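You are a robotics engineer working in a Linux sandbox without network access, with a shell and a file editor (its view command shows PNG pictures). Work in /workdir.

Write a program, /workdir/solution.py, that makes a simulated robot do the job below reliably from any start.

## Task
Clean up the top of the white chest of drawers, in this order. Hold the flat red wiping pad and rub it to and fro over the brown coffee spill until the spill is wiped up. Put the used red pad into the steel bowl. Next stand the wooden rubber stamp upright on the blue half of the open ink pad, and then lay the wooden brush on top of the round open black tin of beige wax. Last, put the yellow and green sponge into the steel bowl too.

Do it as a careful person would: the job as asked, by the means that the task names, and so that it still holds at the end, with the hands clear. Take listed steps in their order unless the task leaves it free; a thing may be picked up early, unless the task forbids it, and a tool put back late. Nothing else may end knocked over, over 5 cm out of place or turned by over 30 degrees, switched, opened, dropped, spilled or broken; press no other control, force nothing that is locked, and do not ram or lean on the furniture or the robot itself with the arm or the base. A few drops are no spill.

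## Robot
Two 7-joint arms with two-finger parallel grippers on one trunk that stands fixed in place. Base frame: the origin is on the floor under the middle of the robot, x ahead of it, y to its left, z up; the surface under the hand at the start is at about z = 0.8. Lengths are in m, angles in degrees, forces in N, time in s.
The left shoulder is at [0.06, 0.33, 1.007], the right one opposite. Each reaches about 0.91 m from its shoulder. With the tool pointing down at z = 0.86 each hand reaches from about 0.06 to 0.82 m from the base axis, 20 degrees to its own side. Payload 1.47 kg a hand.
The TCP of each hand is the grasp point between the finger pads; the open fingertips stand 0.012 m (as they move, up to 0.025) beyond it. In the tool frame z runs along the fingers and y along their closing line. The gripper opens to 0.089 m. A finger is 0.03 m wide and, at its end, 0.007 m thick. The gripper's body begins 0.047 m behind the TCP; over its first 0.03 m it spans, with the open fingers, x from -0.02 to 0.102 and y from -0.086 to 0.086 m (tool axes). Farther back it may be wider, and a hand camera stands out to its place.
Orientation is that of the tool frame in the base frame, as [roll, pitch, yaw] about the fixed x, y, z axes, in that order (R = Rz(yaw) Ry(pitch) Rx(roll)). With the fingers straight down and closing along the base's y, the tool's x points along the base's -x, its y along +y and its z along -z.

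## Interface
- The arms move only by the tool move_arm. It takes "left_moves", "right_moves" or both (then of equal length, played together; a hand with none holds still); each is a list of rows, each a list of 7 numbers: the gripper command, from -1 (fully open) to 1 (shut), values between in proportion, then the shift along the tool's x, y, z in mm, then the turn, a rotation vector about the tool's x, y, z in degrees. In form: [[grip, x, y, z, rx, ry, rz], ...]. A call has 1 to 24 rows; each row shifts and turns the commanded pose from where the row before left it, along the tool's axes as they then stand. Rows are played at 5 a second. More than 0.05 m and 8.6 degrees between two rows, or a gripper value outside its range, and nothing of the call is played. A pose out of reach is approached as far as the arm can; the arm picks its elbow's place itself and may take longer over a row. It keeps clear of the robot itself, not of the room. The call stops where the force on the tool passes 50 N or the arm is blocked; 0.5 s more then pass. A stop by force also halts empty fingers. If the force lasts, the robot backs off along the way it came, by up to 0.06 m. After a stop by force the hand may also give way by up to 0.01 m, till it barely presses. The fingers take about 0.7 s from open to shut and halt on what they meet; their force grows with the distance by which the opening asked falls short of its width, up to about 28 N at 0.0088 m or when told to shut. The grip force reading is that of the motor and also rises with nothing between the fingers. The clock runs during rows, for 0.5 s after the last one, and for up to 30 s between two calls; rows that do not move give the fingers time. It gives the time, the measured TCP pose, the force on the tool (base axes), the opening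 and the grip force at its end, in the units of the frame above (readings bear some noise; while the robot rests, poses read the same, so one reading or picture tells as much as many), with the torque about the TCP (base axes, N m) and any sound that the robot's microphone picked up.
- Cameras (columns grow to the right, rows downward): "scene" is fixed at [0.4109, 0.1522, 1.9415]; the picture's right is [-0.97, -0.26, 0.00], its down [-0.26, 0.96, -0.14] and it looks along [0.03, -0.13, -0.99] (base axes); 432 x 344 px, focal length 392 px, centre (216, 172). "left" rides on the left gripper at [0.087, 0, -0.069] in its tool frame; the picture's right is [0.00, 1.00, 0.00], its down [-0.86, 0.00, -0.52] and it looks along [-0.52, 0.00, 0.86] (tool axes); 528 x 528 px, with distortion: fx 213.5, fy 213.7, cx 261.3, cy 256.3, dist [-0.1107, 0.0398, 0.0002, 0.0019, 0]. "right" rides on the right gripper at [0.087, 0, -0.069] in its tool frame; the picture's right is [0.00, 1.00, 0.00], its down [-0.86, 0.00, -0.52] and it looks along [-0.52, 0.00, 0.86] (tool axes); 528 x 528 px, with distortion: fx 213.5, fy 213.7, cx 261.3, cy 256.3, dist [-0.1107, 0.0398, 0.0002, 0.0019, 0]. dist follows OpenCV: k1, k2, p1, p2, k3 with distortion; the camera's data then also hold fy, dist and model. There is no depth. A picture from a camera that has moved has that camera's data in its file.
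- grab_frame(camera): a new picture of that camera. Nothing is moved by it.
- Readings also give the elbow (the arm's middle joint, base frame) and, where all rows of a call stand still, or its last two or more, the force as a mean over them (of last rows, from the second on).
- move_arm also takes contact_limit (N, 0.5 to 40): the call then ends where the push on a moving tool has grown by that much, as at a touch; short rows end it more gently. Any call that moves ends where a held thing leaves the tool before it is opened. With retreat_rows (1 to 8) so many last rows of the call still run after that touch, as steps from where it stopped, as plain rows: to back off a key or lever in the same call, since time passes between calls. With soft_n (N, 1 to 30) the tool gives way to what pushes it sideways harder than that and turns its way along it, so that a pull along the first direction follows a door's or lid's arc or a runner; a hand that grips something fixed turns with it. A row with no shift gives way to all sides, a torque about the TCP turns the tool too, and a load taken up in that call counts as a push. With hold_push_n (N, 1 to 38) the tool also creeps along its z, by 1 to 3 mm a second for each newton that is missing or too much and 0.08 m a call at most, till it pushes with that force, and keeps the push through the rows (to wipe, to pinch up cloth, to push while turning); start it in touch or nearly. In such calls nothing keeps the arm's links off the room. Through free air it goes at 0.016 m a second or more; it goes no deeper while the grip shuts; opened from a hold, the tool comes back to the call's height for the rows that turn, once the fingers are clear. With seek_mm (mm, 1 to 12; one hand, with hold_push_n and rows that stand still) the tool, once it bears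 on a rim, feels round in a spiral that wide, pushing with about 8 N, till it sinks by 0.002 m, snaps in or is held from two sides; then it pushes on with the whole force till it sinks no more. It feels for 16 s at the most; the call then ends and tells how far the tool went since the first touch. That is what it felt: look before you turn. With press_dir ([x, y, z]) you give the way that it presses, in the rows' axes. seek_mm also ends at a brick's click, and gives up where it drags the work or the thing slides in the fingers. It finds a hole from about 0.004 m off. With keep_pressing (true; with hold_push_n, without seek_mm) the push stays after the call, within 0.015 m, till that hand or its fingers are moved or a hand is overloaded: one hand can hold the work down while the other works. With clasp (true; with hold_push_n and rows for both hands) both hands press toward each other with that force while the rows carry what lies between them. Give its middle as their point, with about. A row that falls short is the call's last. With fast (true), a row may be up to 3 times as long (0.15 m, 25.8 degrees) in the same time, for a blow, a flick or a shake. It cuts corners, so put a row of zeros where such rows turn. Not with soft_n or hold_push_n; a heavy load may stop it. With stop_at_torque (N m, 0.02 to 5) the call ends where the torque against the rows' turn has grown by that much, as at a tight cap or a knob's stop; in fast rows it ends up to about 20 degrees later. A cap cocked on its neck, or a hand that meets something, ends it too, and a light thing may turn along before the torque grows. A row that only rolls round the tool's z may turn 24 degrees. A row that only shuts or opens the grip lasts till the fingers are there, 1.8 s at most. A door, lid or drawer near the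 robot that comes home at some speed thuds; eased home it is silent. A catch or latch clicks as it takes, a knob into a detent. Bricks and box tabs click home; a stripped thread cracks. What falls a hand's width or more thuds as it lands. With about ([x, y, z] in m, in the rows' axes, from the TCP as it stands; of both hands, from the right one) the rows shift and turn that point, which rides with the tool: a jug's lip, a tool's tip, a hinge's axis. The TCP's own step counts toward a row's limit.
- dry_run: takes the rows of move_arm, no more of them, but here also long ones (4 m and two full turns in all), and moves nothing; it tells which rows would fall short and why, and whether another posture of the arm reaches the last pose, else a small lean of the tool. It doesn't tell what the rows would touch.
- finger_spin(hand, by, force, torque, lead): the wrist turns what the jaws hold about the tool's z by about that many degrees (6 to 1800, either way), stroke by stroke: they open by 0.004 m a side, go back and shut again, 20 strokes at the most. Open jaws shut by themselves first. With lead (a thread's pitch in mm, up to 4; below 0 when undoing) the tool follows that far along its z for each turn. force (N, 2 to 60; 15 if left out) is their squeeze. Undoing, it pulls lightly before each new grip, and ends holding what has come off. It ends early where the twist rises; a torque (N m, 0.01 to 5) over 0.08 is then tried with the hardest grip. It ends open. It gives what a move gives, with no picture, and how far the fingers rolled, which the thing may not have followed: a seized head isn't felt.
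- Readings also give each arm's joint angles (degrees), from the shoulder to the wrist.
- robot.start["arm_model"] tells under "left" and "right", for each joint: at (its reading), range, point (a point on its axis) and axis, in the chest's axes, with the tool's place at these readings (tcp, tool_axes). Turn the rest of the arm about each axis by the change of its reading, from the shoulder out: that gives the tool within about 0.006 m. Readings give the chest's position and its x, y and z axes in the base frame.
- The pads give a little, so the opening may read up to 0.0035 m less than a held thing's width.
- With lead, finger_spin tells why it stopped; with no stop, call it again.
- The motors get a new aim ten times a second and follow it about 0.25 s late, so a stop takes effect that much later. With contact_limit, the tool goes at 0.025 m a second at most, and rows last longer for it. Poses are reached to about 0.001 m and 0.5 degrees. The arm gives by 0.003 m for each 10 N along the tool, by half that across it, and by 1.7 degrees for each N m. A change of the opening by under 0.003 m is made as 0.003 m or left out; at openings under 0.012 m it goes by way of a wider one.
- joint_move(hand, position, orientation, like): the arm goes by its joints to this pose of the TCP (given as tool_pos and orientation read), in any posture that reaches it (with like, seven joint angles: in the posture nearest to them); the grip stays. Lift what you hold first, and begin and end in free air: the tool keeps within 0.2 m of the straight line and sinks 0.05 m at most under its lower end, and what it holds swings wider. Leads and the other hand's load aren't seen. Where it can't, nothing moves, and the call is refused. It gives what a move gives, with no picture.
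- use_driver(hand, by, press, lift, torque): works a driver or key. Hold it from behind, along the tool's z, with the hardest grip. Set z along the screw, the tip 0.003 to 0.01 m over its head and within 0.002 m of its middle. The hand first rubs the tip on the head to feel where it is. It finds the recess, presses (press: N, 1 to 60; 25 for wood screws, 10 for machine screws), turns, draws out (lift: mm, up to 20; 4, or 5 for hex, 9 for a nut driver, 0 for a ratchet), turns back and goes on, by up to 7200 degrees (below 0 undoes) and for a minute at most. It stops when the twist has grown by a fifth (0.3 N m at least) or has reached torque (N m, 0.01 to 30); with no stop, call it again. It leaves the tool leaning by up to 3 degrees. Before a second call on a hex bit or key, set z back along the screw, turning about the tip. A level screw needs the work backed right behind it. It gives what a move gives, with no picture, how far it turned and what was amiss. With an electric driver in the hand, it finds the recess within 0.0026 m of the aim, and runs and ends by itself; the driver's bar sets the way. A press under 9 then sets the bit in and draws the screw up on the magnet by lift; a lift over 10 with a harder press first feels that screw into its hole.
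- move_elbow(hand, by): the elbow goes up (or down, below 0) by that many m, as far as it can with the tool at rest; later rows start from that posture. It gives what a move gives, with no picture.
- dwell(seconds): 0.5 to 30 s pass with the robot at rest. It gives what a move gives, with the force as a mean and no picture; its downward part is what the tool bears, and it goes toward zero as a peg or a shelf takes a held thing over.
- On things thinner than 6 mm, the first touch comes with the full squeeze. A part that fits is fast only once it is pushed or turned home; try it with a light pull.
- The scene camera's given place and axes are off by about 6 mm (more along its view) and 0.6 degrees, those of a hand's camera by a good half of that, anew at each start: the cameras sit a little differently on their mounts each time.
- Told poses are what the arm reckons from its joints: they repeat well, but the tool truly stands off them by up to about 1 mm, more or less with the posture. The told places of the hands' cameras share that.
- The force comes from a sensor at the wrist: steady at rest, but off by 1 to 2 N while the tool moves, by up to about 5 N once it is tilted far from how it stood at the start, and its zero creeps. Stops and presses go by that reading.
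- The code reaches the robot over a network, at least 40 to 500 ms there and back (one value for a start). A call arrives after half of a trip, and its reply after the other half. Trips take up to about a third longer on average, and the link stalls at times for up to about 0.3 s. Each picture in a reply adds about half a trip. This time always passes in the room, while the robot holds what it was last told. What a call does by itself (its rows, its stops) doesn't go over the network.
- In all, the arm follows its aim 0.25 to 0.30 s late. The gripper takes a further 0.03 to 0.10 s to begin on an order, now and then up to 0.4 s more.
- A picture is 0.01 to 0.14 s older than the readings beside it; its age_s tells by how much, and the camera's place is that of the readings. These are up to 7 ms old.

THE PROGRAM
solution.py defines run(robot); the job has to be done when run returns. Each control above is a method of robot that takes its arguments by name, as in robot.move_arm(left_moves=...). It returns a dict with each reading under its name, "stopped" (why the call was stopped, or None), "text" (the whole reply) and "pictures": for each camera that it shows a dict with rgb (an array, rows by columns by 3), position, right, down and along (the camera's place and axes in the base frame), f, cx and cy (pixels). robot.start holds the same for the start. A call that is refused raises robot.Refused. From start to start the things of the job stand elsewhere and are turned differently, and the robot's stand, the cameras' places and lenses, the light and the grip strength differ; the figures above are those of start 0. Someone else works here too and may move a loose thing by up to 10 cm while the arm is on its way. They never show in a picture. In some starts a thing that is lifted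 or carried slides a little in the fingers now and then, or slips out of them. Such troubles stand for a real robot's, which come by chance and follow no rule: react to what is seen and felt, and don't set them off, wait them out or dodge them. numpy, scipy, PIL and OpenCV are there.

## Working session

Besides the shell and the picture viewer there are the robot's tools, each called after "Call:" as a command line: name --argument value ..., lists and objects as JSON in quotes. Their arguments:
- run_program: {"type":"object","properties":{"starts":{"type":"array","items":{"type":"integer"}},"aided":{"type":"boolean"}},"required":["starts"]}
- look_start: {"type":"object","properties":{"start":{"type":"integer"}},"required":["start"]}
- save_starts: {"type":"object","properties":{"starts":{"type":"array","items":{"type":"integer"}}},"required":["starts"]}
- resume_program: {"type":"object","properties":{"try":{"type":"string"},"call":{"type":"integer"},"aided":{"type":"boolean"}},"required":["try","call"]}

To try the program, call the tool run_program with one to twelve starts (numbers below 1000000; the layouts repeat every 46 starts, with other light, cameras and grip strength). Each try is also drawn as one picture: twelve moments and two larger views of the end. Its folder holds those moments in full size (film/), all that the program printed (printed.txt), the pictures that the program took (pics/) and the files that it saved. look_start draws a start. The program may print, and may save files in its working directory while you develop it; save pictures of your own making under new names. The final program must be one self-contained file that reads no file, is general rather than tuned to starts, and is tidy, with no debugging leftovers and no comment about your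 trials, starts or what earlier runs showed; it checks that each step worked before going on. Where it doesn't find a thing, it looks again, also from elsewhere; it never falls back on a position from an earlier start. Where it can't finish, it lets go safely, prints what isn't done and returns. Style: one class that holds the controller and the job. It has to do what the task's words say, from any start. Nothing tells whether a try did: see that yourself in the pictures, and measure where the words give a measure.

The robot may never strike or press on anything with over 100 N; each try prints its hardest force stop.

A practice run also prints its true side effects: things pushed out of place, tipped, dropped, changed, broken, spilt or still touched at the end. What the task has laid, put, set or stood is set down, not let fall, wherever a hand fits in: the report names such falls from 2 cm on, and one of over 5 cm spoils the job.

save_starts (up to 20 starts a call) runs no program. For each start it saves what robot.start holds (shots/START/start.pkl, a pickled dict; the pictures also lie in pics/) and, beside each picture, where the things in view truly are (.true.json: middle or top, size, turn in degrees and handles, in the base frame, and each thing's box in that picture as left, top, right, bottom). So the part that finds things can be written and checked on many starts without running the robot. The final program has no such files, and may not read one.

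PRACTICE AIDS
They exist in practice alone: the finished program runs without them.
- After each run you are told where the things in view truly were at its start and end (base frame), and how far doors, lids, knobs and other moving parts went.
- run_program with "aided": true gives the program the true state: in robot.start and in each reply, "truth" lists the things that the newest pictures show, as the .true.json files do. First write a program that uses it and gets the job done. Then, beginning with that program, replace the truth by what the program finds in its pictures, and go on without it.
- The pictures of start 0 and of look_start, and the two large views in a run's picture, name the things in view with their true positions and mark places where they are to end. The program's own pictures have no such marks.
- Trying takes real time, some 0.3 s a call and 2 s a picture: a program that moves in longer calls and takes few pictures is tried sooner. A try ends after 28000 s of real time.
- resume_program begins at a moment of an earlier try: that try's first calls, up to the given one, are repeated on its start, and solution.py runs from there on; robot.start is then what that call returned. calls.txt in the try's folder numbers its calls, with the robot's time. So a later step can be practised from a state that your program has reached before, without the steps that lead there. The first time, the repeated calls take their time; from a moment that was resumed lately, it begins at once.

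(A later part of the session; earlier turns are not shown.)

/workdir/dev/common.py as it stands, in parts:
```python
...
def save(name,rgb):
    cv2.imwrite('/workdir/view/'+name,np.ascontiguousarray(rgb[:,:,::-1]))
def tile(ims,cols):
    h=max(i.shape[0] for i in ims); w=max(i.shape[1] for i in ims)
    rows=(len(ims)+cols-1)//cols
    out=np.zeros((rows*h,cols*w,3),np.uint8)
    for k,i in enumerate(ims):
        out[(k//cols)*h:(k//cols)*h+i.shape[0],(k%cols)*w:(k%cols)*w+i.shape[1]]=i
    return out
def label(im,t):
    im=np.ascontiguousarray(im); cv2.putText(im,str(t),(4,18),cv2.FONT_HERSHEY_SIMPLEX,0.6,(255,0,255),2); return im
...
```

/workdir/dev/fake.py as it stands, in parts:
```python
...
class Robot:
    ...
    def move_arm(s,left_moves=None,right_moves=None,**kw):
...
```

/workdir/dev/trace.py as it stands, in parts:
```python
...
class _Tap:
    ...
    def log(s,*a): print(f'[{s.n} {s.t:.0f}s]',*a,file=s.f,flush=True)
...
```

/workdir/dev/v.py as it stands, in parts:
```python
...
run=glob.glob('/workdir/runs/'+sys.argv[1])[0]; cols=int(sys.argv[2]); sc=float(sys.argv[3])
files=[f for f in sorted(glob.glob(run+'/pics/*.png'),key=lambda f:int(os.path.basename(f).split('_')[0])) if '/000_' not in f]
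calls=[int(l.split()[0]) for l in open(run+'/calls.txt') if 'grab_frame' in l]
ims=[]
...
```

```bash
cd /workdir && cat runs/014_start10/log.txt | cut -c1-150 | sed -n 76,200p | grep -v "done:\|SURVEY"
```

```text
[111 166s]   see 2 bow - | sta q0.91 e3 a-4 | spo q0.91 e2 | ink q0.94 e3 a-2 | tin - cpu0.2
[111 166s] SIGHT tin
[114 168s]   see 2 bow - | sta q0.95 e2 a1 | spo q0.92 e1 | ink q0.91 e1 a-1 | tin - cpu0.2
[115 168s]   see 1 bow - | sta - | spo - | ink q0.93 e2 a-1 | tin - cpu0.1
[116 168s]   see 1 bow q0.42 e28! | sta q0.85 e12! a-0 | spo q0.96 e16! | ink q0.96 e13! a0 | tin - cpu0.1
[116 168s] TROUBLE can't see the tin ['advance', 'bring', 'put', 'sight', 'sight']
[119 173s]   see 2 bow q0.45 e10! | sta q0.91 e3 a-0 | spo q0.93 e7 | ink q0.95 e5 a-1 | tin q0.91 e7 cpu0.2
[119 173s] LOWER brush [ 0.381 -0.245  0.831 60.    15.     0.   ]
[120 174s]    . right 1 {} [ 0.379 -0.248  0.867] F [-0.1  0.1 -0.5] gap 0.036 23.6 
[121 177s]    . right 9 {'contact_limit': 2.5} [ 0.381 -0.245  0.831] F [-0.1  0.  -0.3] gap 0.036 24.0  the row's line, as far along as the tool got
[122 178s]    . right 1 {} [ 0.381 -0.245  0.831] F [-0.2  0.1 -0.6] gap 0.0499 0.0 
[126 184s]   see 2 bow q0.45 e4 | sta q0.80 e3 a-8 | bru q0.71 e4 a2 | spo q0.83 e2 | ink q0.68 e3 a-4 | tin q0.84 e2 cpu0.3
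[126 184s] PICK brush left [  0.388  -0.239   0.831 241.5    50.      0.   ] -> [  0.732  -0.112   0.849 -60.     50.      0.   ]
[128 192s]    . joint_move left 
[131 194s]   see 2 bow q0.43 e2 | sta - | bru q0.87 e3 a0 | spo q0.83 e12! | ink - | tin q0.82 e5 cpu0.3
[133 198s]    . left 10 {'contact_limit': 2.5} [ 0.387 -0.237  0.831] F [ 0.2 -0.1 -0.2] gap 0.0643 0.0 
[134 199s]    . left 1 {} [ 0.386 -0.237  0.831] F [ 0.1  0.  -0.5] gap 0.036 24.4 
[138 205s]   see 2 bow q0.40 e4 | sta q0.84 e6 a-1 | spo - | ink q0.90 e9! a-2 | tin - cpu0.2
[138 205s] SIGHT tin
[141 207s]   see 2 bow q0.40 e3 | sta q0.84 e6 a-1 | spo - | ink q0.90 e10! a-1 | tin q0.96 e4 cpu0.2
[142 210s] LOWER brush [  0.728  -0.112   0.849 -60.     50.      0.   ]
[143 211s]    . left 1 {} [ 0.719 -0.098  0.884] F [-0.1  0.2 -1. ] gap 0.036 23.5 
[144 213s]    . left 10 {'contact_limit': 2.5} [ 0.727 -0.113  0.849] F [-0.3  0.   0.3] gap 0.036 24.4  the row's line, as far along as the tool got
[145 214s]    . left 1 {} [ 0.727 -0.112  0.849] F [ 0.1  0.1 -0.5] gap 0.0499 0.1 
[149 221s]   see 2 bow q0.42 e4 | sta q0.79 e3 a-13 | bru q0.51 e8 a6 | spo q0.83 e3 | ink q0.65 e3 a-10 | tin - cpu0.3
[149 221s] SHOVE sponge
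[152 226s]   see 2 bow q0.44 e15! | sta q0.84 e9! a0 | bru - | spo q0.95 e1 | ink q0.77 e4 a1 | tin - cpu0.2
[154 229s]    . left 6 {'contact_limit': 2.5} [0.726 0.125 0.856] F [-0.4  0.2  1.1] gap 0.0 18.2  the row's line, as far along as the tool got
[155 230s]    . left 2 {'hold_push_n': 6} [0.725 0.125 0.854] F [0.  0.2 2.5] gap 0.0 18.0 
[156 234s]    . left 14 {'hold_push_n': 6} [0.656 0.123 0.849] F [-1.3 -0.4  4.7] gap 0.0 18.9 
[157 236s]   shoved [-0.07  0.    0.  ]
[160 240s]   see 2 bow q0.44 e4 | sta q0.79 e3 a-18 | bru q0.52 e6 a6 | spo q0.28 rest2 e12! | ink q0.68 e3 a-8 | tin - cpu0.3
[160 240s] SHOVE sponge
[163 245s]   see 2 bow q0.44 e13! | sta q0.84 e7 a2 | bru q0.56 e2 a-0 | spo q0.52 rest2 e17! | ink q0.77 e1 a-2 | tin q0.63 e252! cpu0.3
[164 246s]    . left 1 {} [0.673 0.117 0.9  ] F [ 0.2  0.2 -0.6] gap 0.0 19.1 
[165 248s]    . left 6 {'contact_limit': 2.5} [0.673 0.117 0.885] F [-0.2 -0.1  1.9] gap 0.0 18.0  the row's line, as far along as the tool got
[166 249s]    . left 3 {'contact_limit': 2.5} [0.673 0.116 0.881] F [0.2 0.2 3.3] gap 0.0 18.4  the row's line, as far along as the tool got
[167 250s]    . left 2 {'hold_push_n': 6} [0.673 0.117 0.88 ] F [ 0.1 -0.1  3.8] gap 0.0 18.4 
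[168 254s]    . left 15 {'hold_push_n': 6} [0.627 0.171 0.868] F [ 0.1  0.1 -0.3] gap 0.0 18.8 
[169 255s]   shoved [-0.045  0.054  0.   ]
[172 259s]   see 2 bow q0.45 e4 | sta q0.80 e3 a-13 | bru q0.51 e12! a-5 | spo q0.56 rest1 e2 | ink q0.68 e1 a-6 | tin q0.61 e263! cpu0.3
[172 259s] SEEK {'brush', 'tin'}
[175 264s]   see 3 bow q0.46 e6 | sta q0.83 e0 a-6 | bru q0.53 e14! a-3 | spo q0.31 rest1 e12! | ink q0.76 e2 a-1 | tin - cpu0.4
[178 269s]   see 4 bow q0.45 e4 | sta q0.83 e3 a-9 | bru q0.55 e12! a-3 | spo q0.27 rest1 e13! | ink q0.73 e1 a-2 | tin q0.59 e266! cpu0.5
[178 269s] PICK brush left [  0.73   -0.102   0.831 297.     50.      0.   ] -> [  0.663  -0.08    0.831 -30.     50.      0.   ]
[181 275s]   see 2 bow q0.40 e3 | sta q0.85 e6 a0 | bru - | spo - | ink q0.91 e10! a-1 | tin q0.79 e269! cpu0.3
[181 275s] TROUBLE the brush isn't where it was ['advance', 'bring', 'pick', 'pick']
[184 280s]   see 2 bow q0.45 e4 | sta q0.80 e2 a-11 | bru q0.52 e10! a-4 | spo q0.25 rest1 e11! | ink q0.69 e1 a-7 | tin - cpu0.3
[184 280s] SEEK {'tin'}
[187 285s]   see 3 bow q0.46 e6 | sta q0.83 e0 a-6 | bru q0.54 e10! a-4 | spo q0.30 rest1 e14! | ink q0.77 e3 a-1 | tin - cpu0.4
[190 290s]   see 4 bow q0.45 e4 | sta q0.82 e3 a-10 | bru q0.55 e13! a-4 | spo q0.28 rest1 e13! | ink q0.73 e1 a-1 | tin - cpu0.6
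[193 296s]   see 5 bow q0.45 e4 | sta q0.84 e0 a-5 | bru - | spo q0.32 rest1 e10! | ink q0.77 e1 a-1 | tin - cpu0.6
[196 301s]   see 6 bow q0.48 e4 | sta q0.83 e3 a-4 | bru q0.53 e12! a-4 | spo q0.27 rest1 e11! | ink q0.76 e1 a-1 | tin - cpu0.8
[197 301s]   see 1 bow q0.45 e22! | sta q0.87 e13! a-2 | bru q0.53 e16! a0 | spo q0.60 rest1 e18! | ink q0.96 e13! a0 | tin q0.58 e306! cpu0.1
[197 301s] PICK brush left [  0.728  -0.095   0.832 300.     40.      0.   ] -> [  0.652  -0.112   0.832 -30.     40.      0.   ]
[200 308s]   see 2 bow q0.42 e4 | sta q0.86 e8 a0 | bru - | spo q0.55 rest1 e25! | ink q0.91 e11! a-2 | tin q0.71 e263! cpu0.3
[200 308s] TROUBLE the brush isn't where it was ['advance', 'bring', 'pick', 'pick']
[203 313s]   see 2 bow q0.44 e4 | sta q0.80 e3 a-2 | bru q0.50 e9! a-6 | spo q0.24 rest1 e11! | ink q0.68 e1 a-6 | tin - cpu0.3
[203 313s] SEEK {'tin'}
[206 319s]   see 3 bow q0.45 e6 | sta q0.82 e1 a-4 | bru q0.53 e11! a-4 | spo q0.29 rest1 e14! | ink q0.76 e3 a0 | tin - cpu0.4
[209 323s]   see 4 bow q0.44 e4 | sta q0.82 e3 a-11 | bru q0.54 e13! a-5 | spo q0.28 rest1 e13! | ink q0.73 e1 a-4 | tin - cpu0.6
[212 328s]   see 5 bow q0.44 e4 | sta q0.84 e1 a-6 | bru - | spo q0.31 rest1 e11! | ink q0.75 e2 a-1 | tin - cpu0.6
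[215 333s]   see 6 bow q0.47 e4 | sta q0.85 e2 a-8 | bru q0.51 e11! a-3 | spo q0.28 rest1 e10! | ink q0.77 e1 a-4 | tin q0.54 e264! cpu0.7
[215 333s] PICK brush left [  0.729  -0.103   0.831 297.     50.      0.   ] -> [  0.639  -0.105   0.831 -30.     50.      0.   ]
[218 338s]   see 2 bow q0.40 e3 | sta q0.85 e6 a0 | bru - | spo - | ink q0.90 e10! a0 | tin q0.78 e269! cpu0.2
[218 338s] TROUBLE the brush isn't where it was ['advance', 'bring', 'pick', 'pick']
[221 343s]   see 2 bow q0.45 e4 | sta q0.82 e2 a-6 | bru q0.52 e10! a-5 | spo q0.25 rest1 e11! | ink q0.67 e4 a-10 | tin q0.52 e263! cpu0.3
[221 343s] PICK brush left [  0.73   -0.101   0.831 294.75   50.      0.   ] -> [  0.639  -0.105   0.831 -30.     50.      0.   ]
[224 348s]   see 2 bow q0.39 e3 | sta q0.84 e7 a-4 | bru - | spo - | ink q0.91 e9! a0 | tin q0.75 e269! cpu0.2
[224 348s] TROUBLE the brush isn't where it was ['advance', 'bring', 'pick', 'pick']
[227 353s]   see 2 bow q0.45 e4 | sta q0.81 e3 a-9 | bru q0.52 e12! a-6 | spo q0.24 rest1 e11! | ink q0.70 e2 a-7 | tin - cpu0.3
[227 353s] SEEK {'tin'}
[230 358s]   see 3 bow q0.47 e6 | sta q0.84 e1 a-7 | bru q0.55 e12! a-6 | spo q0.28 rest1 e15! | ink q0.77 e4 a-0 | tin q0.56 e289! cpu0.4
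[230 358s] PICK brush left [  0.731  -0.102   0.831 294.     50.      0.   ] -> [  0.639  -0.104   0.831 -30.     50.     -0.   ]
[233 363s]   see 2 bow q0.40 e3 | sta q0.85 e7 a-1 | bru - | spo q0.59 rest1 e23! | ink q0.90 e10! a0 | tin - cpu0.2
[233 363s] TROUBLE the brush isn't where it was ['advance', 'bring', 'pick', 'pick']
[236 368s]   see 2 bow q0.45 e4 | sta q0.81 e3 a-12 | bru q0.54 e11! a-3 | spo q0.25 rest1 e11! | ink q0.69 e3 a-10 | tin - cpu0.3
[236 368s] PICK sponge right [ 0.692  0.156  0.85  84.    40.     0.   ] -> [ 0.599 -0.354  0.869  0.    10.    -0.   ]
[239 374s]   see 2 bow - | sta q0.88 e1 a6 | bru - | spo q0.48 rest1 e0 | ink q0.82 e1 a-0 | tin - cpu0.3
[241 378s]    . right 10 {'contact_limit': 2.5} [0.701 0.159 0.85 ] F [-1.   0.3  0. ] gap 0.0888 0.1 
[242 380s]    . right 1 {} [0.701 0.159 0.851] F [-1.1 -0.1  1.9] gap 0.0432 2.1 
[243 381s] TROUBLE the sponge slipped out of the fingers ['advance', 'bring', 'pick', 'pick', 'move', 'play']
[244 382s]    . right 1 {} [0.696 0.147 0.884] F [-0.8  0.5 -0.6] gap 0.0581 0.0 
[248 387s]   see 2 bow q0.44 e4 | sta q0.78 e3 a-10 | bru q0.55 e10! a-6 | spo - | ink q0.66 e1 a-4 | tin - cpu0.3
[248 387s] SEEK {'sponge'}
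[251 391s]   see 3 bow q0.46 e6 | sta q0.82 e1 a-8 | bru q0.57 e13! a-6 | spo - | ink q0.75 e3 a-1 | tin - cpu0.4
[254 396s]   see 4 bow q0.45 e4 | sta q0.82 e3 a-8 | bru q0.56 e12! a-6 | spo - | ink q0.74 e2 a-1 | tin - cpu0.5
[257 400s]   see 5 bow q0.45 e4 | sta q0.83 e1 a-6 | bru q0.51 e14! a-6 | spo - | ink q0.76 e1 a-1 | tin - cpu0.6
[260 405s]   see 6 bow q0.47 e4 | sta q0.84 e2 a-4 | bru q0.54 e12! a-6 | spo - | ink q0.77 e1 a-1 | tin - cpu0.8
[261 405s]   see 1 bow q0.44 e22! | sta q0.87 e14! a-1 | bru q0.69 e383! a64 | spo q0.34 rest1 e63! | ink q0.96 e13! a0 | tin - cpu0.1
[261 405s] SHOVE sponge
[265 414s]   see 2 bow q0.38 e2 | sta q0.83 e8 a-1 | bru q0.67 e11! a-2 | spo q0.43 rest1 e97! | ink q0.92 e11! a-2 | tin - cpu0.2
[265 414s] TROUBLE no way to get at the sponge ['advance', 'bring', 'shove', 'shove', 'plan_shove']
[268 420s]   see 2 bow q0.44 e4 | sta q0.79 e5 a-13 | bru q0.54 e10! a-6 | spo - | ink q0.66 e2 a-7 | tin - cpu0.3
[268 420s] SEEK {'sponge'}
[271 426s]   see 3 bow q0.46 e6 | sta q0.82 e1 a-7 | bru q0.56 e10! a-5 | spo - | ink q0.73 e4 a-1 | tin - cpu0.3
[274 431s]   see 4 bow q0.45 e4 | sta q0.82 e3 a-7 | bru q0.55 e9! a-4 | spo - | ink q0.73 e2 a-4 | tin - cpu0.5
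[277 435s]   see 5 bow q0.45 e4 | sta q0.83 e1 a-3 | bru q0.52 e11! a-5 | spo - | ink q0.77 e1 a-1 | tin - cpu0.6
[280 439s]   see 6 bow q0.47 e4 | sta q0.85 e2 a-6 | bru q0.54 e9 a-3 | spo - | ink q0.75 e0 a-2 | tin - cpu0.8
[281 439s]   see 1 bow q0.45 e22! | sta q0.85 e14! a2 | bru q0.51 e17! a0 | spo q0.40 rest2 e53! | ink q0.97 e13! a0 | tin - cpu0.1
[281 439s] SHOVE sponge
[283 446s]    . left 1 {} [ 0.427 -0.335  0.926] F [ 0.3  1.  -0.3] gap 0.0 18.1 
[285 446s]   see 2 bow q0.37 e4 | sta q0.85 e6 a0 | bru q0.74 e11! a2 | spo - | ink q0.92 e11! a-2 | tin - cpu0.2
```

View /workdir/runs/014_start10/film.png

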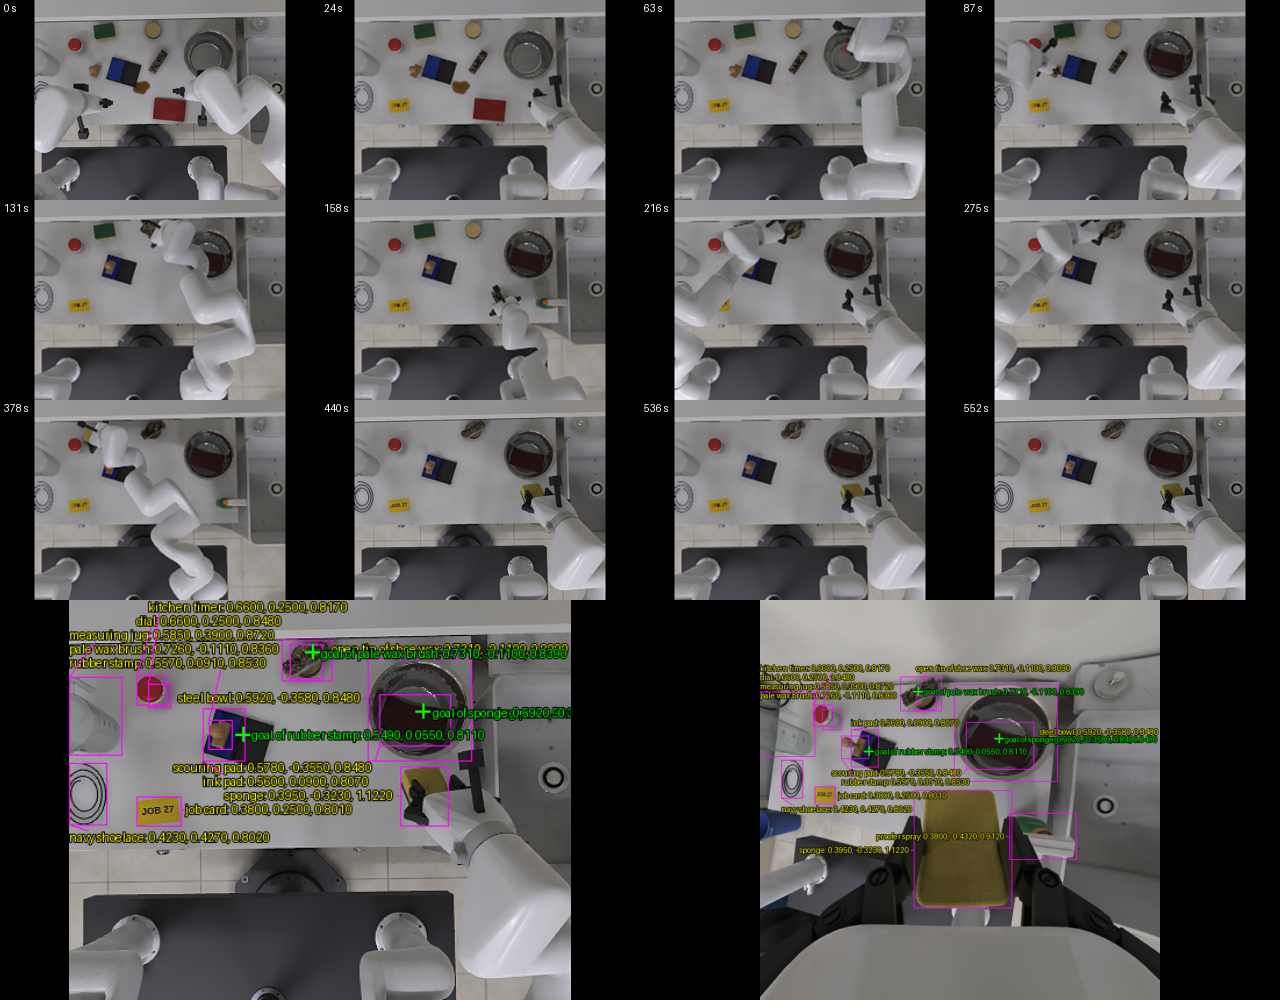

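```bash
cd /workdir/dev && for s in 2 3 4 5 8 10; do echo == $s; grep -A6 "LOWER pad" ../runs/014_start$s/log.txt | cut -c1-140 | head -7; done; python3 - <<'EOF'
import glob,os,re
from common import *
ims=[]
for s in (2,3,4,5,8,10):
    run=f'/workdir/runs/014_start{s}'
    L=[l for l in open(run+'/log.txt') if 'LOWER pad' in l][0]; n=int(L[1:].split()[0])
    files=[f for f in sorted(glob.glob(run+'/pics/*.png'),key=lambda f:int(os.path.basename(f).split('_')[0])) if '/000_' not in f]
    calls=[int(l.split()[0]) for l in open(run+'/calls.txt') if 'grab_frame' in l]
    nxt=[c for c in calls if c>n][:3]
    for c in (nxt[0],nxt[2]):
        im=cv2.imread(files[calls.index(c)])[:,:,::-1]
        if c!=nxt[0]: im=cv2.resize(im[20:240,160:380],(528,528))
        ims.append(label(cv2.resize(im,None,fx=0.75,fy=0.75),f'{s}:{c}'))
save('m.png',tile(ims,4))
EOF
```

```text
== 2
[36 63s] LOWER pad [ 0.675 -0.27   0.858 15.    -0.     0.   ]
[38 69s]    . right 14 {'contact_limit': 4} [ 0.676 -0.271  0.859] F [-0.3  1.1  1.6] gap 0.0081 11.3 
[39 70s]    . right 1 {} [ 0.676 -0.271  0.858] F [0.3 0.2 0.7] gap 0.0888 0.6 
[42 74s] SURVEY
[45 78s]   see 2 bow q0.47 e8 | pad - | sta q0.91 e5 a-2 | bru q0.96 e4 a1 | spo q0.90 e5 | ink q0.93 e6 a1 | tin q0.82 e10! cpu0.2
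[45 78s]   done: ['pad']
[45 78s] PICK stamp left [  0.338   0.065   0.858 330.      0.      0.   ] -> [  0.644   0.208   0.872 -15.25   -0.      0.   ]
== 3
[32 56s] LOWER pad [ 0.605 -0.366  0.858 15.    -0.     0.   ]
[34 62s]    . right 14 {'contact_limit': 4} [ 0.605 -0.366  0.858] F [-0.2  0.   0.5] gap 0.0068 13.7 
[35 63s]    . right 1 {} [ 0.605 -0.365  0.859] F [ 0.2 -0.3  0.6] gap 0.0888 0.3 
[38 67s] SURVEY
[41 69s]   see 2 bow q0.49 e9! | pad - | sta q0.86 e3 a5 | bru q0.89 e3 a0 | spo q0.81 e4 | ink q0.91 e3 a0 | tin q0.63 e9 cpu0.3
[41 69s]   done: ['pad']
[41 69s] PICK stamp left [  0.362   0.083   0.858 300.      0.      0.   ] -> [ 0.649  0.169  0.872 14.75  -0.     0.   ]
== 4
[35 61s] LOWER pad [  0.655  -0.326   0.858 -15.     -0.      0.   ]
[37 67s]    . right 14 {'contact_limit': 4} [ 0.655 -0.326  0.858] F [-0.1 -0.2  0.3] gap 0.0072 16.8 
[38 68s]    . right 1 {} [ 0.655 -0.326  0.858] F [-0.2 -0.4  0.3] gap 0.0887 0.3 
[41 72s] SURVEY
[44 75s]   see 2 bow q0.44 e2 | pad - | sta q0.51 e3 a3 | bru q0.91 e2 a2 | spo q0.90 e3 | ink q0.95 e4 a0 | tin q0.91 e3 cpu0.4
[44 75s]   done: []
[44 75s] SEEK {'pad'}
== 5
[35 63s] LOWER pad [ 0.703 -0.346  0.858 15.    -0.     0.   ]
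[37 69s]    . right 14 {'contact_limit': 4} [ 0.703 -0.346  0.858] F [ 0.  -0.5 -0.1] gap 0.0068 16.4 
[38 71s]    . right 1 {} [ 0.703 -0.346  0.859] F [-0.2  0.   0.4] gap 0.0889 0.1 
[41 75s] SURVEY
[44 78s]   see 2 bow q0.47 e2 | pad - | sta q0.89 e1 a-1 | bru q0.76 e4 a2 | spo q0.86 e2 | ink q0.79 e8 a0 | tin q0.89 e5 cpu0.3
[44 78s]   done: ['pad']
[44 78s] PICK stamp left [  0.364   0.201   0.858 285.     42.      0.   ] -> [ 0.78   0.145  0.872  8.75  42.     0.   ]
== 8
[31 59s] LOWER pad [ 0.609 -0.283  0.858 30.    -0.     0.   ]
[33 66s]    . right 14 {'contact_limit': 4} [ 0.61  -0.283  0.858] F [0.1 0.2 0.6] gap 0.0066 15.7 
[34 67s]    . right 1 {} [ 0.61  -0.283  0.858] F [0.2 0.1 0.5] gap 0.0889 0.1 
[37 70s] SURVEY
[40 73s]   see 2 bow q0.50 e7 | pad - | sta q0.95 e4 a1 | bru q0.84 e6 a-0 | spo q0.89 e5 | ink q0.94 e4 a0 | tin q0.94 e7 cpu0.2
[40 73s]   done: ['pad']
[40 73s] PICK stamp left [ 0.481  0.171  0.858  0.    15.     0.   ] -> [  0.716   0.122   0.872 -52.5    15.      0.   ]
== 10
[41 68s] LOWER pad [ 0.601 -0.355  0.858 60.    -0.     0.   ]
[43 73s]    . right 14 {'contact_limit': 4} [ 0.6   -0.355  0.858] F [ 0.3 -0.6  0.7] gap 0.0065 17.9 
[44 75s]    . right 1 {} [ 0.6   -0.355  0.858] F [ 0.1 -0.3  0.4] gap 0.0888 0.4 
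[47 78s] SURVEY
[50 82s]   see 2 bow q0.44 e4 | pad - | sta q0.79 e4 a-14 | bru q0.70 e1 a-4 | spo q0.84 e3 | ink q0.72 e2 a2 | tin q0.85 e1 cpu0.3
[50 82s]   done: ['pad']
[50 82s] PICK stamp left [  0.543   0.162   0.858 330.      0.      0.   ] -> [ 0.56   0.092  0.872 -5.    -0.     0.   ]
```

View /workdir/view/m.png

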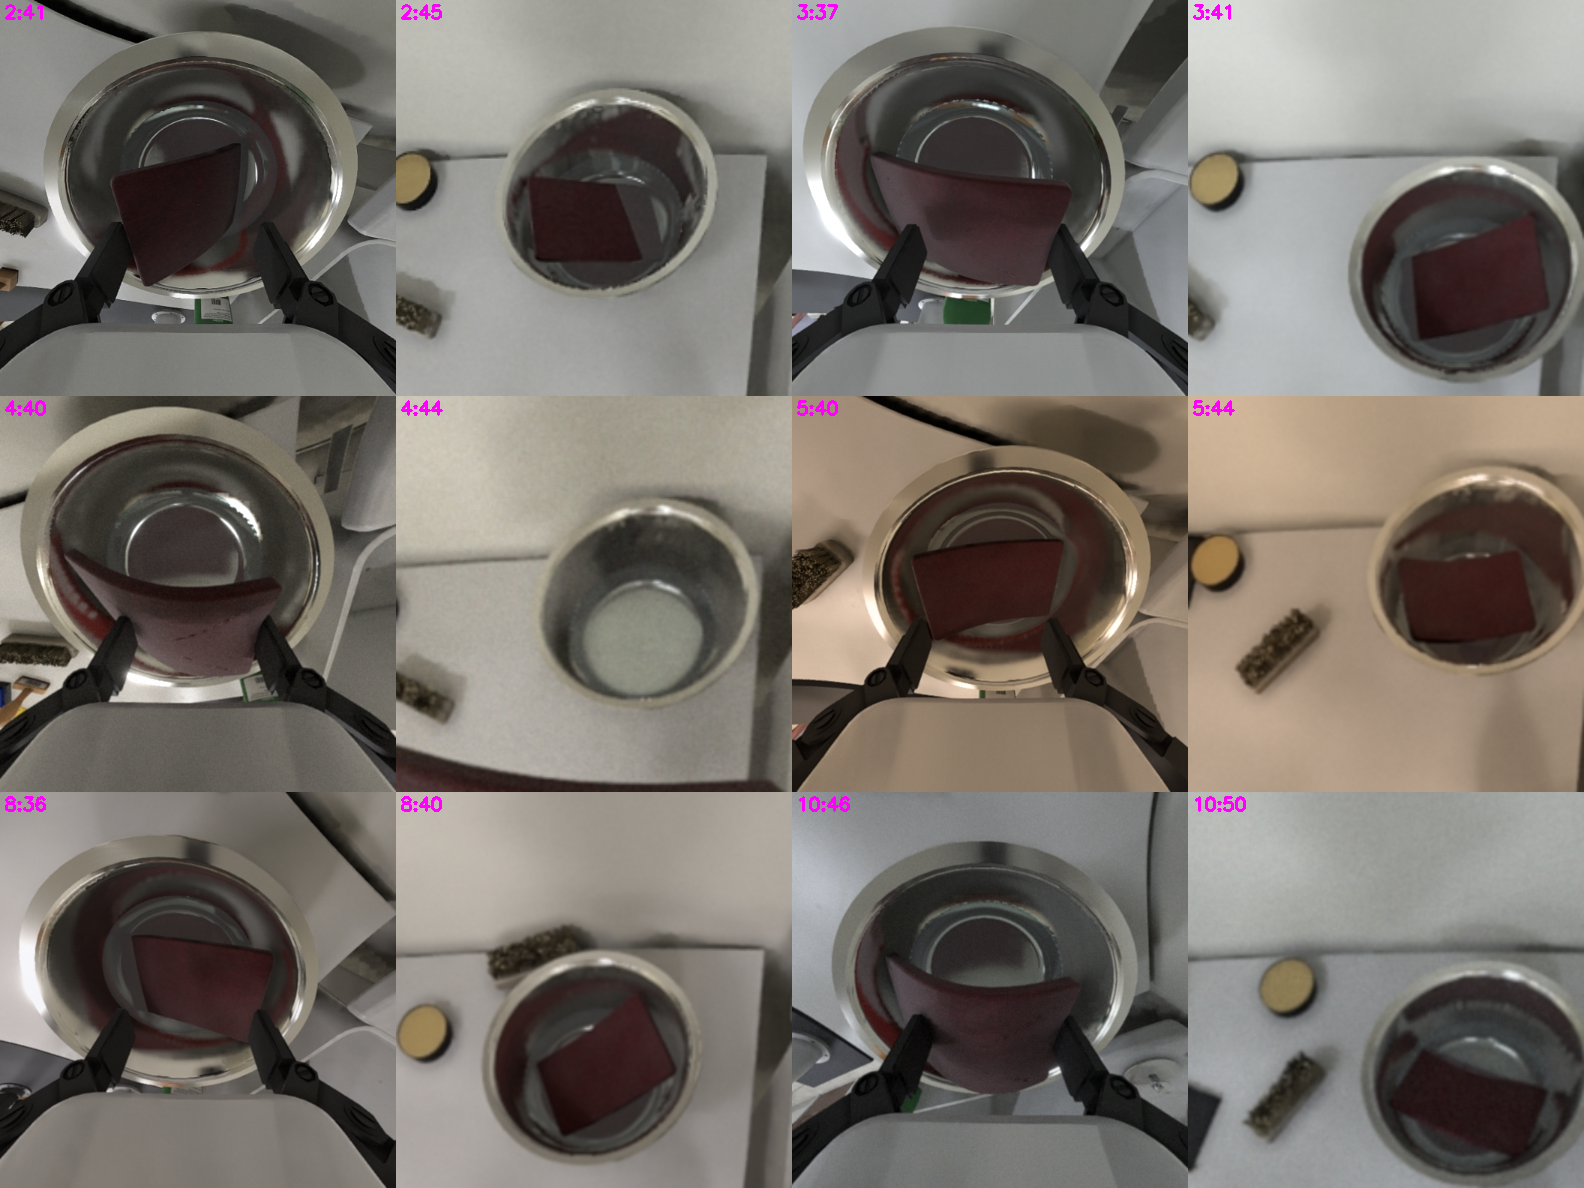

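```bash
cd /workdir && sed -n '/SEEK/,$p' runs/014_start4/log.txt | cut -c1-150 | grep -v "SURVEY\|    \. " | head -42; echo ======; sed -n '/PICK stamp/,$p' runs/014_start8/log.txt | cut -c1-170 | head -50
```

```text
[6 7s] SEEK {'pad'}
[9 13s]   see 3 bow q0.46 e6 | pad q0.88 e7 a0 | sta q0.95 e3 a2 | bru q0.91 e2 a1 | spo q0.92 e2 | ink q0.97 e2 a0 | tin q0.91 e2 cpu0.4
[9 13s] PICK pad right [  0.341  -0.04    0.821 368.5     0.      3.   ] -> [ 0.66  -0.328  0.858  0.    -0.     0.   ]
[14 21s]   see 2 bow q0.38 e8 | pad q0.90 e5 a-1 | sta q0.98 e3 a1 | bru q0.89 e5 a-2 | spo q0.97 e2 | ink q0.99 e3 a-1 | tin q0.88 e3 cpu0.3
[19 33s] STROKE [  0.434  -0.073   0.83  -15.     -0.      0.   ] [0.454 0.005] covers 650 of 650
[28 50s]   see 2 bow q0.33 e12! | sta q0.94 e1 a2 | bru q0.94 e3 a-1 | spo q0.96 e1 | ink q0.94 e3 a1 | tin q0.89 e3 cpu0.3
[28 50s]   residue 0 known 1.0
[31 56s]   see 2 bow - | sta q0.84 e2 a-2 | bru q0.88 e4 a2 | spo q0.96 e2 | ink q0.93 e4 a0 | tin q0.89 e4 cpu0.2
[31 56s] SIGHT bowl
[34 58s]   see 2 bow q0.47 e8 | sta q0.88 e2 a9 | bru q0.88 e2 a0 | spo q0.96 e2 | ink q0.96 e1 a0 | tin q0.95 e3 cpu0.3
[35 61s] LOWER pad [  0.655  -0.326   0.858 -15.     -0.      0.   ]
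[44 75s]   see 2 bow q0.44 e2 | pad - | sta q0.51 e3 a3 | bru q0.91 e2 a2 | spo q0.90 e3 | ink q0.95 e4 a0 | tin q0.91 e3 cpu0.4
[44 75s]   done: []
[44 75s] SEEK {'pad'}
[47 80s]   see 3 bow q0.47 e4 | pad - | sta q0.65 e3 a3 | bru q0.92 e3 a0 | spo q0.92 e2 | ink q0.96 e2 a0 | tin q0.91 e3 cpu0.6
[50 84s]   see 4 bow q0.49 e2 | pad - | sta q0.73 e3 a3 | bru q0.92 e3 a-0 | spo q0.92 e3 | ink q0.96 e1 a0 | tin q0.91 e2 cpu0.8
[53 89s]   see 5 bow q0.50 e2 | pad - | sta q0.78 e3 a2 | bru q0.92 e2 a-0 | spo q0.93 e2 | ink q0.97 e1 a0 | tin q0.91 e2 cpu1.0
[56 94s]   see 6 bow q0.51 e1 | pad - | sta q0.81 e2 a6 | bru q0.90 e2 a-0 | spo q0.93 e2 | ink q0.96 e1 a0 | tin q0.92 e2 cpu1.1
[57 94s]   see 1 bow q0.40 e3 | pad q0.87 e10! | sta q0.99 e4 a2 | bru q0.90 e6 a1 | spo q0.98 e4 | ink q1.00 e5 a0 | tin q0.97 e6 cpu0.1
[57 94s] PICK pad right [  0.518  -0.116   0.821 373.      0.      3.   ] -> [ 0.666 -0.324  0.858 -0.    -0.     0.   ]
[60 98s]   see 2 bow - | pad q0.67 e4 | sta q0.86 e6 a5 | bru q0.91 e1 a-0 | spo q0.97 e2 | ink q0.99 e3 a0 | tin q0.94 e3 cpu0.3
[68 116s]   see 2 bow - | sta q0.99 e4 a2 | bru q0.80 e1 a0 | spo q0.97 e2 | ink q0.99 e3 a1 | tin q0.96 e3 cpu0.2
[68 116s] SIGHT bowl
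[71 118s]   see 2 bow q0.47 e10! | sta q0.99 e4 a2 | bru q0.88 e1 a2 | spo q0.97 e1 | ink q0.99 e3 a-1 | tin q0.95 e3 cpu0.2
[72 121s] LOWER pad [ 0.659 -0.326  0.858 15.    -0.     0.   ]
[81 135s]   see 2 bow q0.47 e5 | pad - | sta q0.94 e2 a2 | bru q0.92 e1 a0 | spo q0.90 e2 | ink q0.95 e3 a0 | tin q0.91 e4 cpu0.3
[81 135s]   done: ['pad']
[81 135s] PICK stamp left [  0.479   0.122   0.858 300.      0.      0.   ] -> [ 0.481  0.24   0.872 35.75  -0.     0.   ]
[84 140s]   see 2 bow q0.48 e4 | sta q0.98 e2 a1 | bru q0.92 e3 a2 | spo q0.97 e1 | ink - | tin q0.89 e7 cpu0.3
[91 152s]   see 2 bow q0.48 e4 | bru q0.82 e3 a3 | spo q0.94 e4 | ink q0.98 e2 a-0 | tin q0.91 e7 cpu0.2
[91 152s] LOWER stamp [ 0.483  0.236  0.872 36.5   -0.     0.   ]
[99 164s]   see 2 bow q0.47 e5 | sta q0.90 e1 a1 | bru q0.90 e2 a-0 | spo q0.91 e3 | ink q0.90 e2 a-0 | tin q0.90 e2 cpu0.2
[99 164s]   done: ['pad', 'stamp']
[99 164s] PICK brush right [ 0.589 -0.015  0.832 67.5   28.     0.   ] -> [ 0.715  0.074  0.85  40.    28.     0.   ]
[102 169s]   see 2 bow - | sta q0.94 e3 a-0 | bru q0.95 e3 a-0 | spo q0.98 e3 | ink q0.92 e1 a2 | tin q0.91 e3 cpu0.3
[109 181s]   see 2 bow - | sta q0.91 e3 a-5 | spo q0.99 e1 | ink q0.90 e1 a1 | tin - cpu0.2
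[109 181s] SIGHT tin
[112 184s]   see 2 bow - | sta q0.84 e3 a2 | spo q0.99 e2 | ink q0.89 e0 a1 | tin q0.70 e8 cpu0.2
[113 187s] LOWER brush [ 0.712  0.079  0.85  40.    28.     0.   ]
[121 198s]   see 2 bow q0.48 e5 | sta q0.89 e0 a-5 | bru q0.71 e3 a0 | spo q0.90 e2 | ink q0.90 e1 a0 | tin - cpu0.2
[121 198s]   done: ['pad', 'stamp', 'brush']
[121 198s] SHOVE sponge
======
[40 73s] PICK stamp left [ 0.481  0.171  0.858  0.    15.     0.   ] -> [  0.716   0.122   0.872 -52.5    15.      0.   ]
[43 77s]   see 2 bow q0.50 e10! | sta q0.96 e4 a-2 | bru q0.91 e3 a0 | spo q0.98 e5 | ink q0.95 e2 a-2 | tin q0.92 e6 cpu0.2
[45 82s]    . left 10 {'contact_limit': 2.5} [0.48  0.173 0.857] F [0.2 0.  0.1] gap 0.064 0.0 
[46 83s]    . left 1 {} [0.48  0.173 0.859] F [0.3 0.  0.1] gap 0.0308 27.7 
[48 87s]    . left 13 {} [0.644 0.146 0.907] F [0.  0.3 0.4] gap 0.0 19.9 l; the commanded pose is now the measured one
[48 87s] TROUBLE the stamp slipped out of the fingers ['advance', 'bring', 'put', 'travel', 'take_route', 'move', 'play']
[49 89s] SURVEY
[51 93s]    . joint_move left 
[53 93s]   see 2 bow q0.50 e8 | sta q0.94 e3 a2 | bru q0.84 e6 a-0 | spo q0.89 e5 | ink q0.94 e3 a-1 | tin q0.94 e6 cpu0.2
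[53 93s]   done: ['pad']
[53 93s] PICK stamp left [  0.574   0.174   0.858 315.     15.      0.   ] -> [  0.716   0.12    0.872 -58.25   15.      0.   ]
[56 98s]   see 2 bow q0.50 e10! | sta q0.99 e2 a1 | bru q0.92 e3 a-2 | spo q0.96 e3 | ink q0.98 e4 a-1 | tin q0.91 e6 cpu0.2
[58 102s]    . left 10 {'contact_limit': 2.5} [0.572 0.173 0.858] F [ 0.4  0.2 -0.3] gap 0.064 0.0 
[59 104s]    . left 1 {} [0.573 0.173 0.858] F [ 0.2 -0.2  0.1] gap 0.0308 27.8 
[63 108s]   see 2 bow q0.50 e10! | bru q0.94 e3 a0 | spo q0.83 e5 | ink - | tin q0.94 e4 cpu0.2
[63 108s] SIGHT ink pad
[66 110s]   see 2 bow q0.50 e10! | bru q0.94 e3 a-2 | spo q0.87 e2 | ink q0.98 e4 a-1 | tin q0.95 e5 cpu0.2
[67 112s] LOWER stamp [  0.72    0.118   0.872 -56.75   15.     -0.   ]
[68 113s]    . left 1 {} [0.719 0.122 0.907] F [ 0.1 -0.1 -0.6] gap 0.0308 27.9 
[69 116s]    . left 9 {'contact_limit': 2.5} [0.721 0.117 0.872] F [0.5 0.  0.1] gap 0.0308 28.1  the row's line, as far along as the tool got
[70 117s]    . left 1 {} [0.72  0.117 0.872] F [ 0.3  0.3 -0.2] gap 0.056 0.0 
[71 119s] SURVEY
[74 123s]   see 2 bow q0.51 e6 | sta q0.90 e5 a3 | bru q0.84 e6 a1 | spo q0.89 e5 | ink q0.92 e4 a-2 | tin q0.94 e5 cpu0.2
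[74 123s]   done: ['pad', 'stamp']
[74 123s] SHOVE brush
[78 131s]   see 2 bow - | sta q0.92 e7 a3 | bru q0.64 e6 a1 | spo q0.99 e5 | ink q0.96 e7 a-1 | tin q0.94 e5 cpu0.2
[80 134s]    . right 6 {'contact_limit': 2.5} [ 0.757 -0.156  0.864] F [-0.5 -0.4  0.9] gap 0.0 22.8  the row's line, as far along as the tool got
[81 135s]    . right 3 {'contact_limit': 2.5} [ 0.757 -0.155  0.864] F [-0.5 -0.3  0.9] gap 0.0 21.9  the row's line, as far along as the tool got
[82 136s]    . right 2 {'hold_push_n': 6} [ 0.757 -0.155  0.864] F [-1.1 -0.7  4.7] gap 0.0 22.3 
[83 139s]    . right 14 {'hold_push_n': 6} [ 0.695 -0.126  0.864] F [1.9 0.  5.4] gap 0.0 22.2 
[84 141s]   shoved [-0.063  0.03   0.   ]
[84 141s] SURVEY
[87 145s]   see 2 bow q0.50 e6 | sta q0.91 e5 a5 | bru q0.93 e6 a0 | spo q0.89 e5 | ink q0.91 e4 a-2 | tin q0.95 e6 cpu0.2
[87 145s]   done: ['pad', 'stamp']
[87 145s] PICK brush left [  0.71   -0.137   0.831 287.5    50.      0.   ] -> [  0.668  -0.02    0.849 -10.     50.     -0.   ]
[90 150s]   see 2 bow q0.44 e6 | sta - | bru q0.95 e4 a0 | spo q0.82 e6 | ink - | tin q0.93 e3 cpu0.2
[92 155s]    . left 10 {'contact_limit': 2.5} [ 0.709 -0.14   0.833] F [ 0.6  0.2 -0.3] gap 0.064 0.0 
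[93 156s]    . left 1 {} [ 0.71  -0.139  0.833] F [ 0.5 -0.3 -0.6] gap 0.0364 27.9 
[97 160s]   see 2 bow q0.42 e8 | sta - | spo q0.82 e6 | ink - | tin - cpu0.2
[97 160s] SIGHT tin
[100 163s]   see 2 bow q0.39 e6 | sta q0.87 e4 a2 | spo q0.85 e8 | ink q0.80 e1 a0 | tin q0.81 e1 cpu0.2
[101 165s] LOWER brush [  0.662  -0.023   0.849 -70.     50.     -0.   ]
[102 166s]    . left 1 {} [ 0.656 -0.007  0.884] F [ 0.3  0.  -1. ] gap 0.036 27.4 
[103 168s]    . left 10 {'contact_limit': 2.5} [ 0.662 -0.02   0.855] F [ 0.1  0.4 -1.3] gap 0.036 27.9  the row's line, as far along as the tool got
[104 170s]    . left 3 {'contact_limit': 2.5} [ 0.662 -0.02   0.853] F [ 0.2  0.1 -1.2] gap 0.036 28.4  the row's line, as far along as the tool got
[105 171s]    . left 1 {} [ 0.662 -0.02   0.854] F [ 0.2  0.  -0.5] gap 0.05 0.0 
[106 173s] SURVEY
[109 177s]   see 2 bow q0.49 e7 | sta q0.90 e5 a3 | bru q0.62 e5 a-1 | spo q0.89 e5 | ink q0.93 e4 a-2 | tin - cpu0.2
[109 177s]   done: ['pad', 'stamp', 'brush']
[109 177s] PICK sponge left [  0.51    0.274   0.828 333.25    0.      0.   ] -> [  0.606  -0.274   0.87  -45.     30.      0.   ]
```

```bash
cd /workdir && sed -n 36,40p runs/014_start4/calls.txt | cut -c1-200; cat > solution.py <<'EOF'
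def run(robot):
    def go(rows,**k):
        r=robot.move_arm(right_moves=rows,**k); print(r['right_tool_pos'],r['right_ft_force'],r['right_finger_gap'],r['right_grasp_force'],r['stopped']); return r
    def pic(): robot.grab_frame(camera='right')
    pic()
    go([[-1,-12,0,0,0,0,0]]*3); pic()
    go([[-1,12,0,0,0,0,0]]*3); pic()
    go([[-1,0,0,-12.5,0,0,0]]*2); pic()
    go([[1,0,0,0,0,0,0]]); pic()
EOF
```

```text
36 63.2 s move_arm
37 66.7 s move_arm
38 68.1 s move_arm
39 69.8 s move_arm
40 69.9 s grab_frame
```

Call:
resume_program --try "014_start4" --call 38

```text
start 4: the program ran to its end; ended at 78 s after 9 calls; force stops 0; side effects: scouring pad is still touched; picture: runs/015_start4/film.png
truly, at the start (base frame, m): scouring pad middle [0.339, -0.01, 0.805], turned -82.0 degrees; steel bowl middle [0.666, -0.317, 0.848], turned -128.0 degrees; rubber stamp middle [0.481, 0.121, 0.839], turned 36.0 degrees; ink pad middle [0.484, 0.238, 0.807], turned -46.0 degrees; pale wax brush middle [0.59, -0.016, 0.818], turned 157.0 degrees; open tin of shoe wax middle [0.717, 0.073, 0.809], turned 106.0 degrees; sponge middle [0.673, 0.211, 0.816]; proofer spray trigger middle [0.38, -0.351, 0.98], turned to -0.0 degrees (shut 0.0, open 20.0); job card middle [0.38, 0.3, 0.801], turned -85.0 degrees; proofer spray middle [0.38, -0.382, 0.912], turned -90.0 degrees; ink pad lid middle [0.537, 0.289, 0.802], turned to 180.0 degrees (shut 0.0, open 180.0); cream cleaner middle [0.626, -0.136, 1.513], turned -91.0 degrees; dial middle [0.66, 0.3, 0.848], turned to 0.0 degrees (shut 0.0, open 355.0); measuring jug middle [0.585, 0.44, 0.872], turned 0.0 degrees
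truly, at the end (base frame, m): scouring pad middle [0.661, -0.328, 0.868]; steel bowl middle [0.666, -0.317, 0.848], turned -128.0 degrees; rubber stamp middle [0.481, 0.121, 0.839], turned 36.0 degrees; ink pad middle [0.484, 0.238, 0.807], turned -46.0 degrees; pale wax brush middle [0.59, -0.016, 0.818], turned 157.0 degrees; open tin of shoe wax middle [0.717, 0.073, 0.809], turned 106.0 degrees; sponge middle [0.673, 0.211, 0.816], turned -18.0 degrees; plug middle [0.732, -0.54, 0.873], turned -90.0 degrees; proofer spray middle [0.38, -0.382, 0.912], turned -90.0 degrees; top right supply chest drawer middle [0.471, -0.187, 0.68], slid to 0.0 (shut 0.0, open 0.393); measuring jug middle [0.585, 0.44, 0.872], turned 0.0 degrees; job card middle [0.38, 0.3, 0.801], turned -85.0 degrees; ink pad lid middle [0.537, 0.289, 0.802], turned to 180.0 degrees (shut 0.0, open 180.0); navy shoelace middle [0.423, 0.477, 0.802]; dial middle [0.66, 0.3, 0.848], turned to 0.0 degrees (shut 0.0, open 355.0); kitchen timer middle [0.66, 0.3, 0.817], turned -90.0 degrees
truly, parts that move: proofer spray trigger turns from 0 (shut) to 20 (open) degrees: -0 at the start, -0 to -0 on the way, -0 at the end; ink pad lid turns from 0 (shut) to 180 (open) degrees: 180 at the start, 180 to 180 on the way, 180 at the end; dial turns from 0 (shut) to 355 (open) degrees: 0 at the start, 0 to 0 on the way, 0 at the end; top right supply chest drawer slides from 0 (shut) to 393 (open) mm: 0 at the start, 0 to 0 on the way, 0 at the end; second right supply chest drawer slides from 0 (shut) to 393 (open) mm: 0 at the start, 0 to 0 on the way, 0 at the end; hot tap turns from 0 (shut) to 85 (open) degrees: 0 at the start, 0 to 0 on the way, 0 at the end
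[0.6205, -0.3167, 0.8593] [1.7, -0.2, 1.0] 0.0887 0.0 None
[0.6551, -0.3258, 0.8582] [0.0, -0.2, 0.0] 0.0887 0.4 None
[0.6551, -0.3261, 0.8831] [0.0, -0.2, -0.3] 0.0887 0.0 None
[0.6551, -0.3262, 0.8835] [0.0, -0.1, 0.1] 0.0065 14.5 None
```

Call:
resume_program --try "014_start10" --call 44

```text
start 10: the program ran to its end; ended at 81 s after 9 calls; force stops 0; side effects: scouring pad is still touched; picture: runs/016_start10/film.png
truly, at the start (base frame, m): scouring pad middle [0.353, -0.181, 0.805], turned -96.0 degrees; steel bowl middle [0.592, -0.358, 0.848], turned -68.0 degrees; rubber stamp middle [0.543, 0.166, 0.839], turned 154.0 degrees; ink pad middle [0.547, 0.068, 0.807], turned 163.0 degrees; pale wax brush middle [0.579, -0.131, 0.818], turned -125.0 degrees; open tin of shoe wax middle [0.731, -0.11, 0.809], turned 180.0 degrees; sponge middle [0.728, 0.12, 0.816]; proofer spray trigger middle [0.38, -0.401, 0.98], turned to -0.0 degrees (shut 0.0, open 20.0); proofer spray middle [0.38, -0.432, 0.912], turned -90.0 degrees; job card middle [0.38, 0.25, 0.801], turned -85.0 degrees; ink pad lid middle [0.525, -0.001, 0.802], turned to 180.0 degrees (shut 0.0, open 180.0); dial middle [0.66, 0.25, 0.848], turned to 0.0 degrees (shut 0.0, open 355.0); measuring jug middle [0.585, 0.39, 0.872], turned 0.0 degrees; kitchen timer middle [0.66, 0.25, 0.817], turned -90.0 degrees; top right supply chest drawer middle [0.471, -0.237, 0.68], slid to 0.0 (shut 0.0, open 0.393)
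truly, at the end (base frame, m): scouring pad middle [0.601, -0.356, 0.874]; steel bowl middle [0.592, -0.358, 0.848], turned -68.0 degrees; rubber stamp middle [0.543, 0.166, 0.839], turned 154.0 degrees; ink pad middle [0.56, 0.09, 0.807], turned 163.0 degrees; pale wax brush middle [0.579, -0.131, 0.818], turned -125.0 degrees; open tin of shoe wax middle [0.731, -0.11, 0.809], turned 180.0 degrees; sponge middle [0.728, 0.12, 0.816], turned -82.0 degrees; proofer spray middle [0.38, -0.432, 0.912], turned -90.0 degrees; top right supply chest drawer middle [0.471, -0.237, 0.68], slid to 0.0 (shut 0.0, open 0.393); plug middle [0.732, -0.59, 0.873], turned -90.0 degrees; measuring jug middle [0.585, 0.39, 0.872], turned 0.0 degrees; job card middle [0.38, 0.25, 0.801], turned -85.0 degrees; navy shoelace middle [0.423, 0.427, 0.802]; ink pad lid middle [0.538, 0.02, 0.802], turned to 180.0 degrees (shut 0.0, open 180.0); second right supply chest drawer middle [0.47, -0.237, 0.515], slid to 0.0 (shut 0.0, open 0.393); dial middle [0.66, 0.25, 0.848], turned to 0.0 degrees (shut 0.0, open 355.0)
truly, parts that move: proofer spray trigger turns from 0 (shut) to 20 (open) degrees: -0 at the start, -0 to -0 on the way, -0 at the end; ink pad lid turns from 0 (shut) to 180 (open) degrees: 180 at the start, 180 to 180 on the way, 180 at the end; dial turns from 0 (shut) to 355 (open) degrees: 0 at the start, 0 to 0 on the way, 0 at the end; top right supply chest drawer slides from 0 (shut) to 393 (open) mm: 0 at the start, 0 to 0 on the way, 0 at the end; top left supply chest drawer slides from 0 (shut) to 393 (open) mm: 0 at the start, 0 to 0 on the way, 0 at the end; second right supply chest drawer slides from 0 (shut) to 393 (open) mm: 0 at the start, 0 to 0 on the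 way, 0 at the end; hot tap turns from 0 (shut) to 85 (open) degrees: 0 at the start, 0 to 0 on the way, 0 at the end; tap spout turns from 0 (shut) to 60 (open) degrees: 0 at the start, 0 to 0 on the way, 0 at the end
[0.5818, -0.3856, 0.8582] [0.2, 0.5, 0.3] 0.0888 0.2 None
[0.6, -0.3551, 0.8574] [0.0, -0.4, 0.4] 0.0888 0.7 None
[0.6003, -0.355, 0.8827] [-0.1, 0.0, 0.3] 0.0888 0.2 None
[0.6004, -0.355, 0.8825] [-0.1, 0.0, 0.3] 0.0067 14.4 None
```

```bash
cd /workdir/dev && ls ../runs/015_start4/pics; python3 - <<'EOF'
import glob,os
from common import *
ims=[]
for run in ('015_start4','016_start10'):
    fs=sorted(glob.glob(f'/workdir/runs/{run}/pics/*right.png'))[-5:]
    ims+=[label(cv2.imread(f)[100:440,90:440,::-1],os.path.basename(f)) for f in fs]
save('m.png',tile(ims,5))
EOF
```

```text
050_right.json
050_right.png
052_right.json
052_right.png
054_right.json
054_right.png
057_right.json
057_right.png
060_right.json
060_right.png
```

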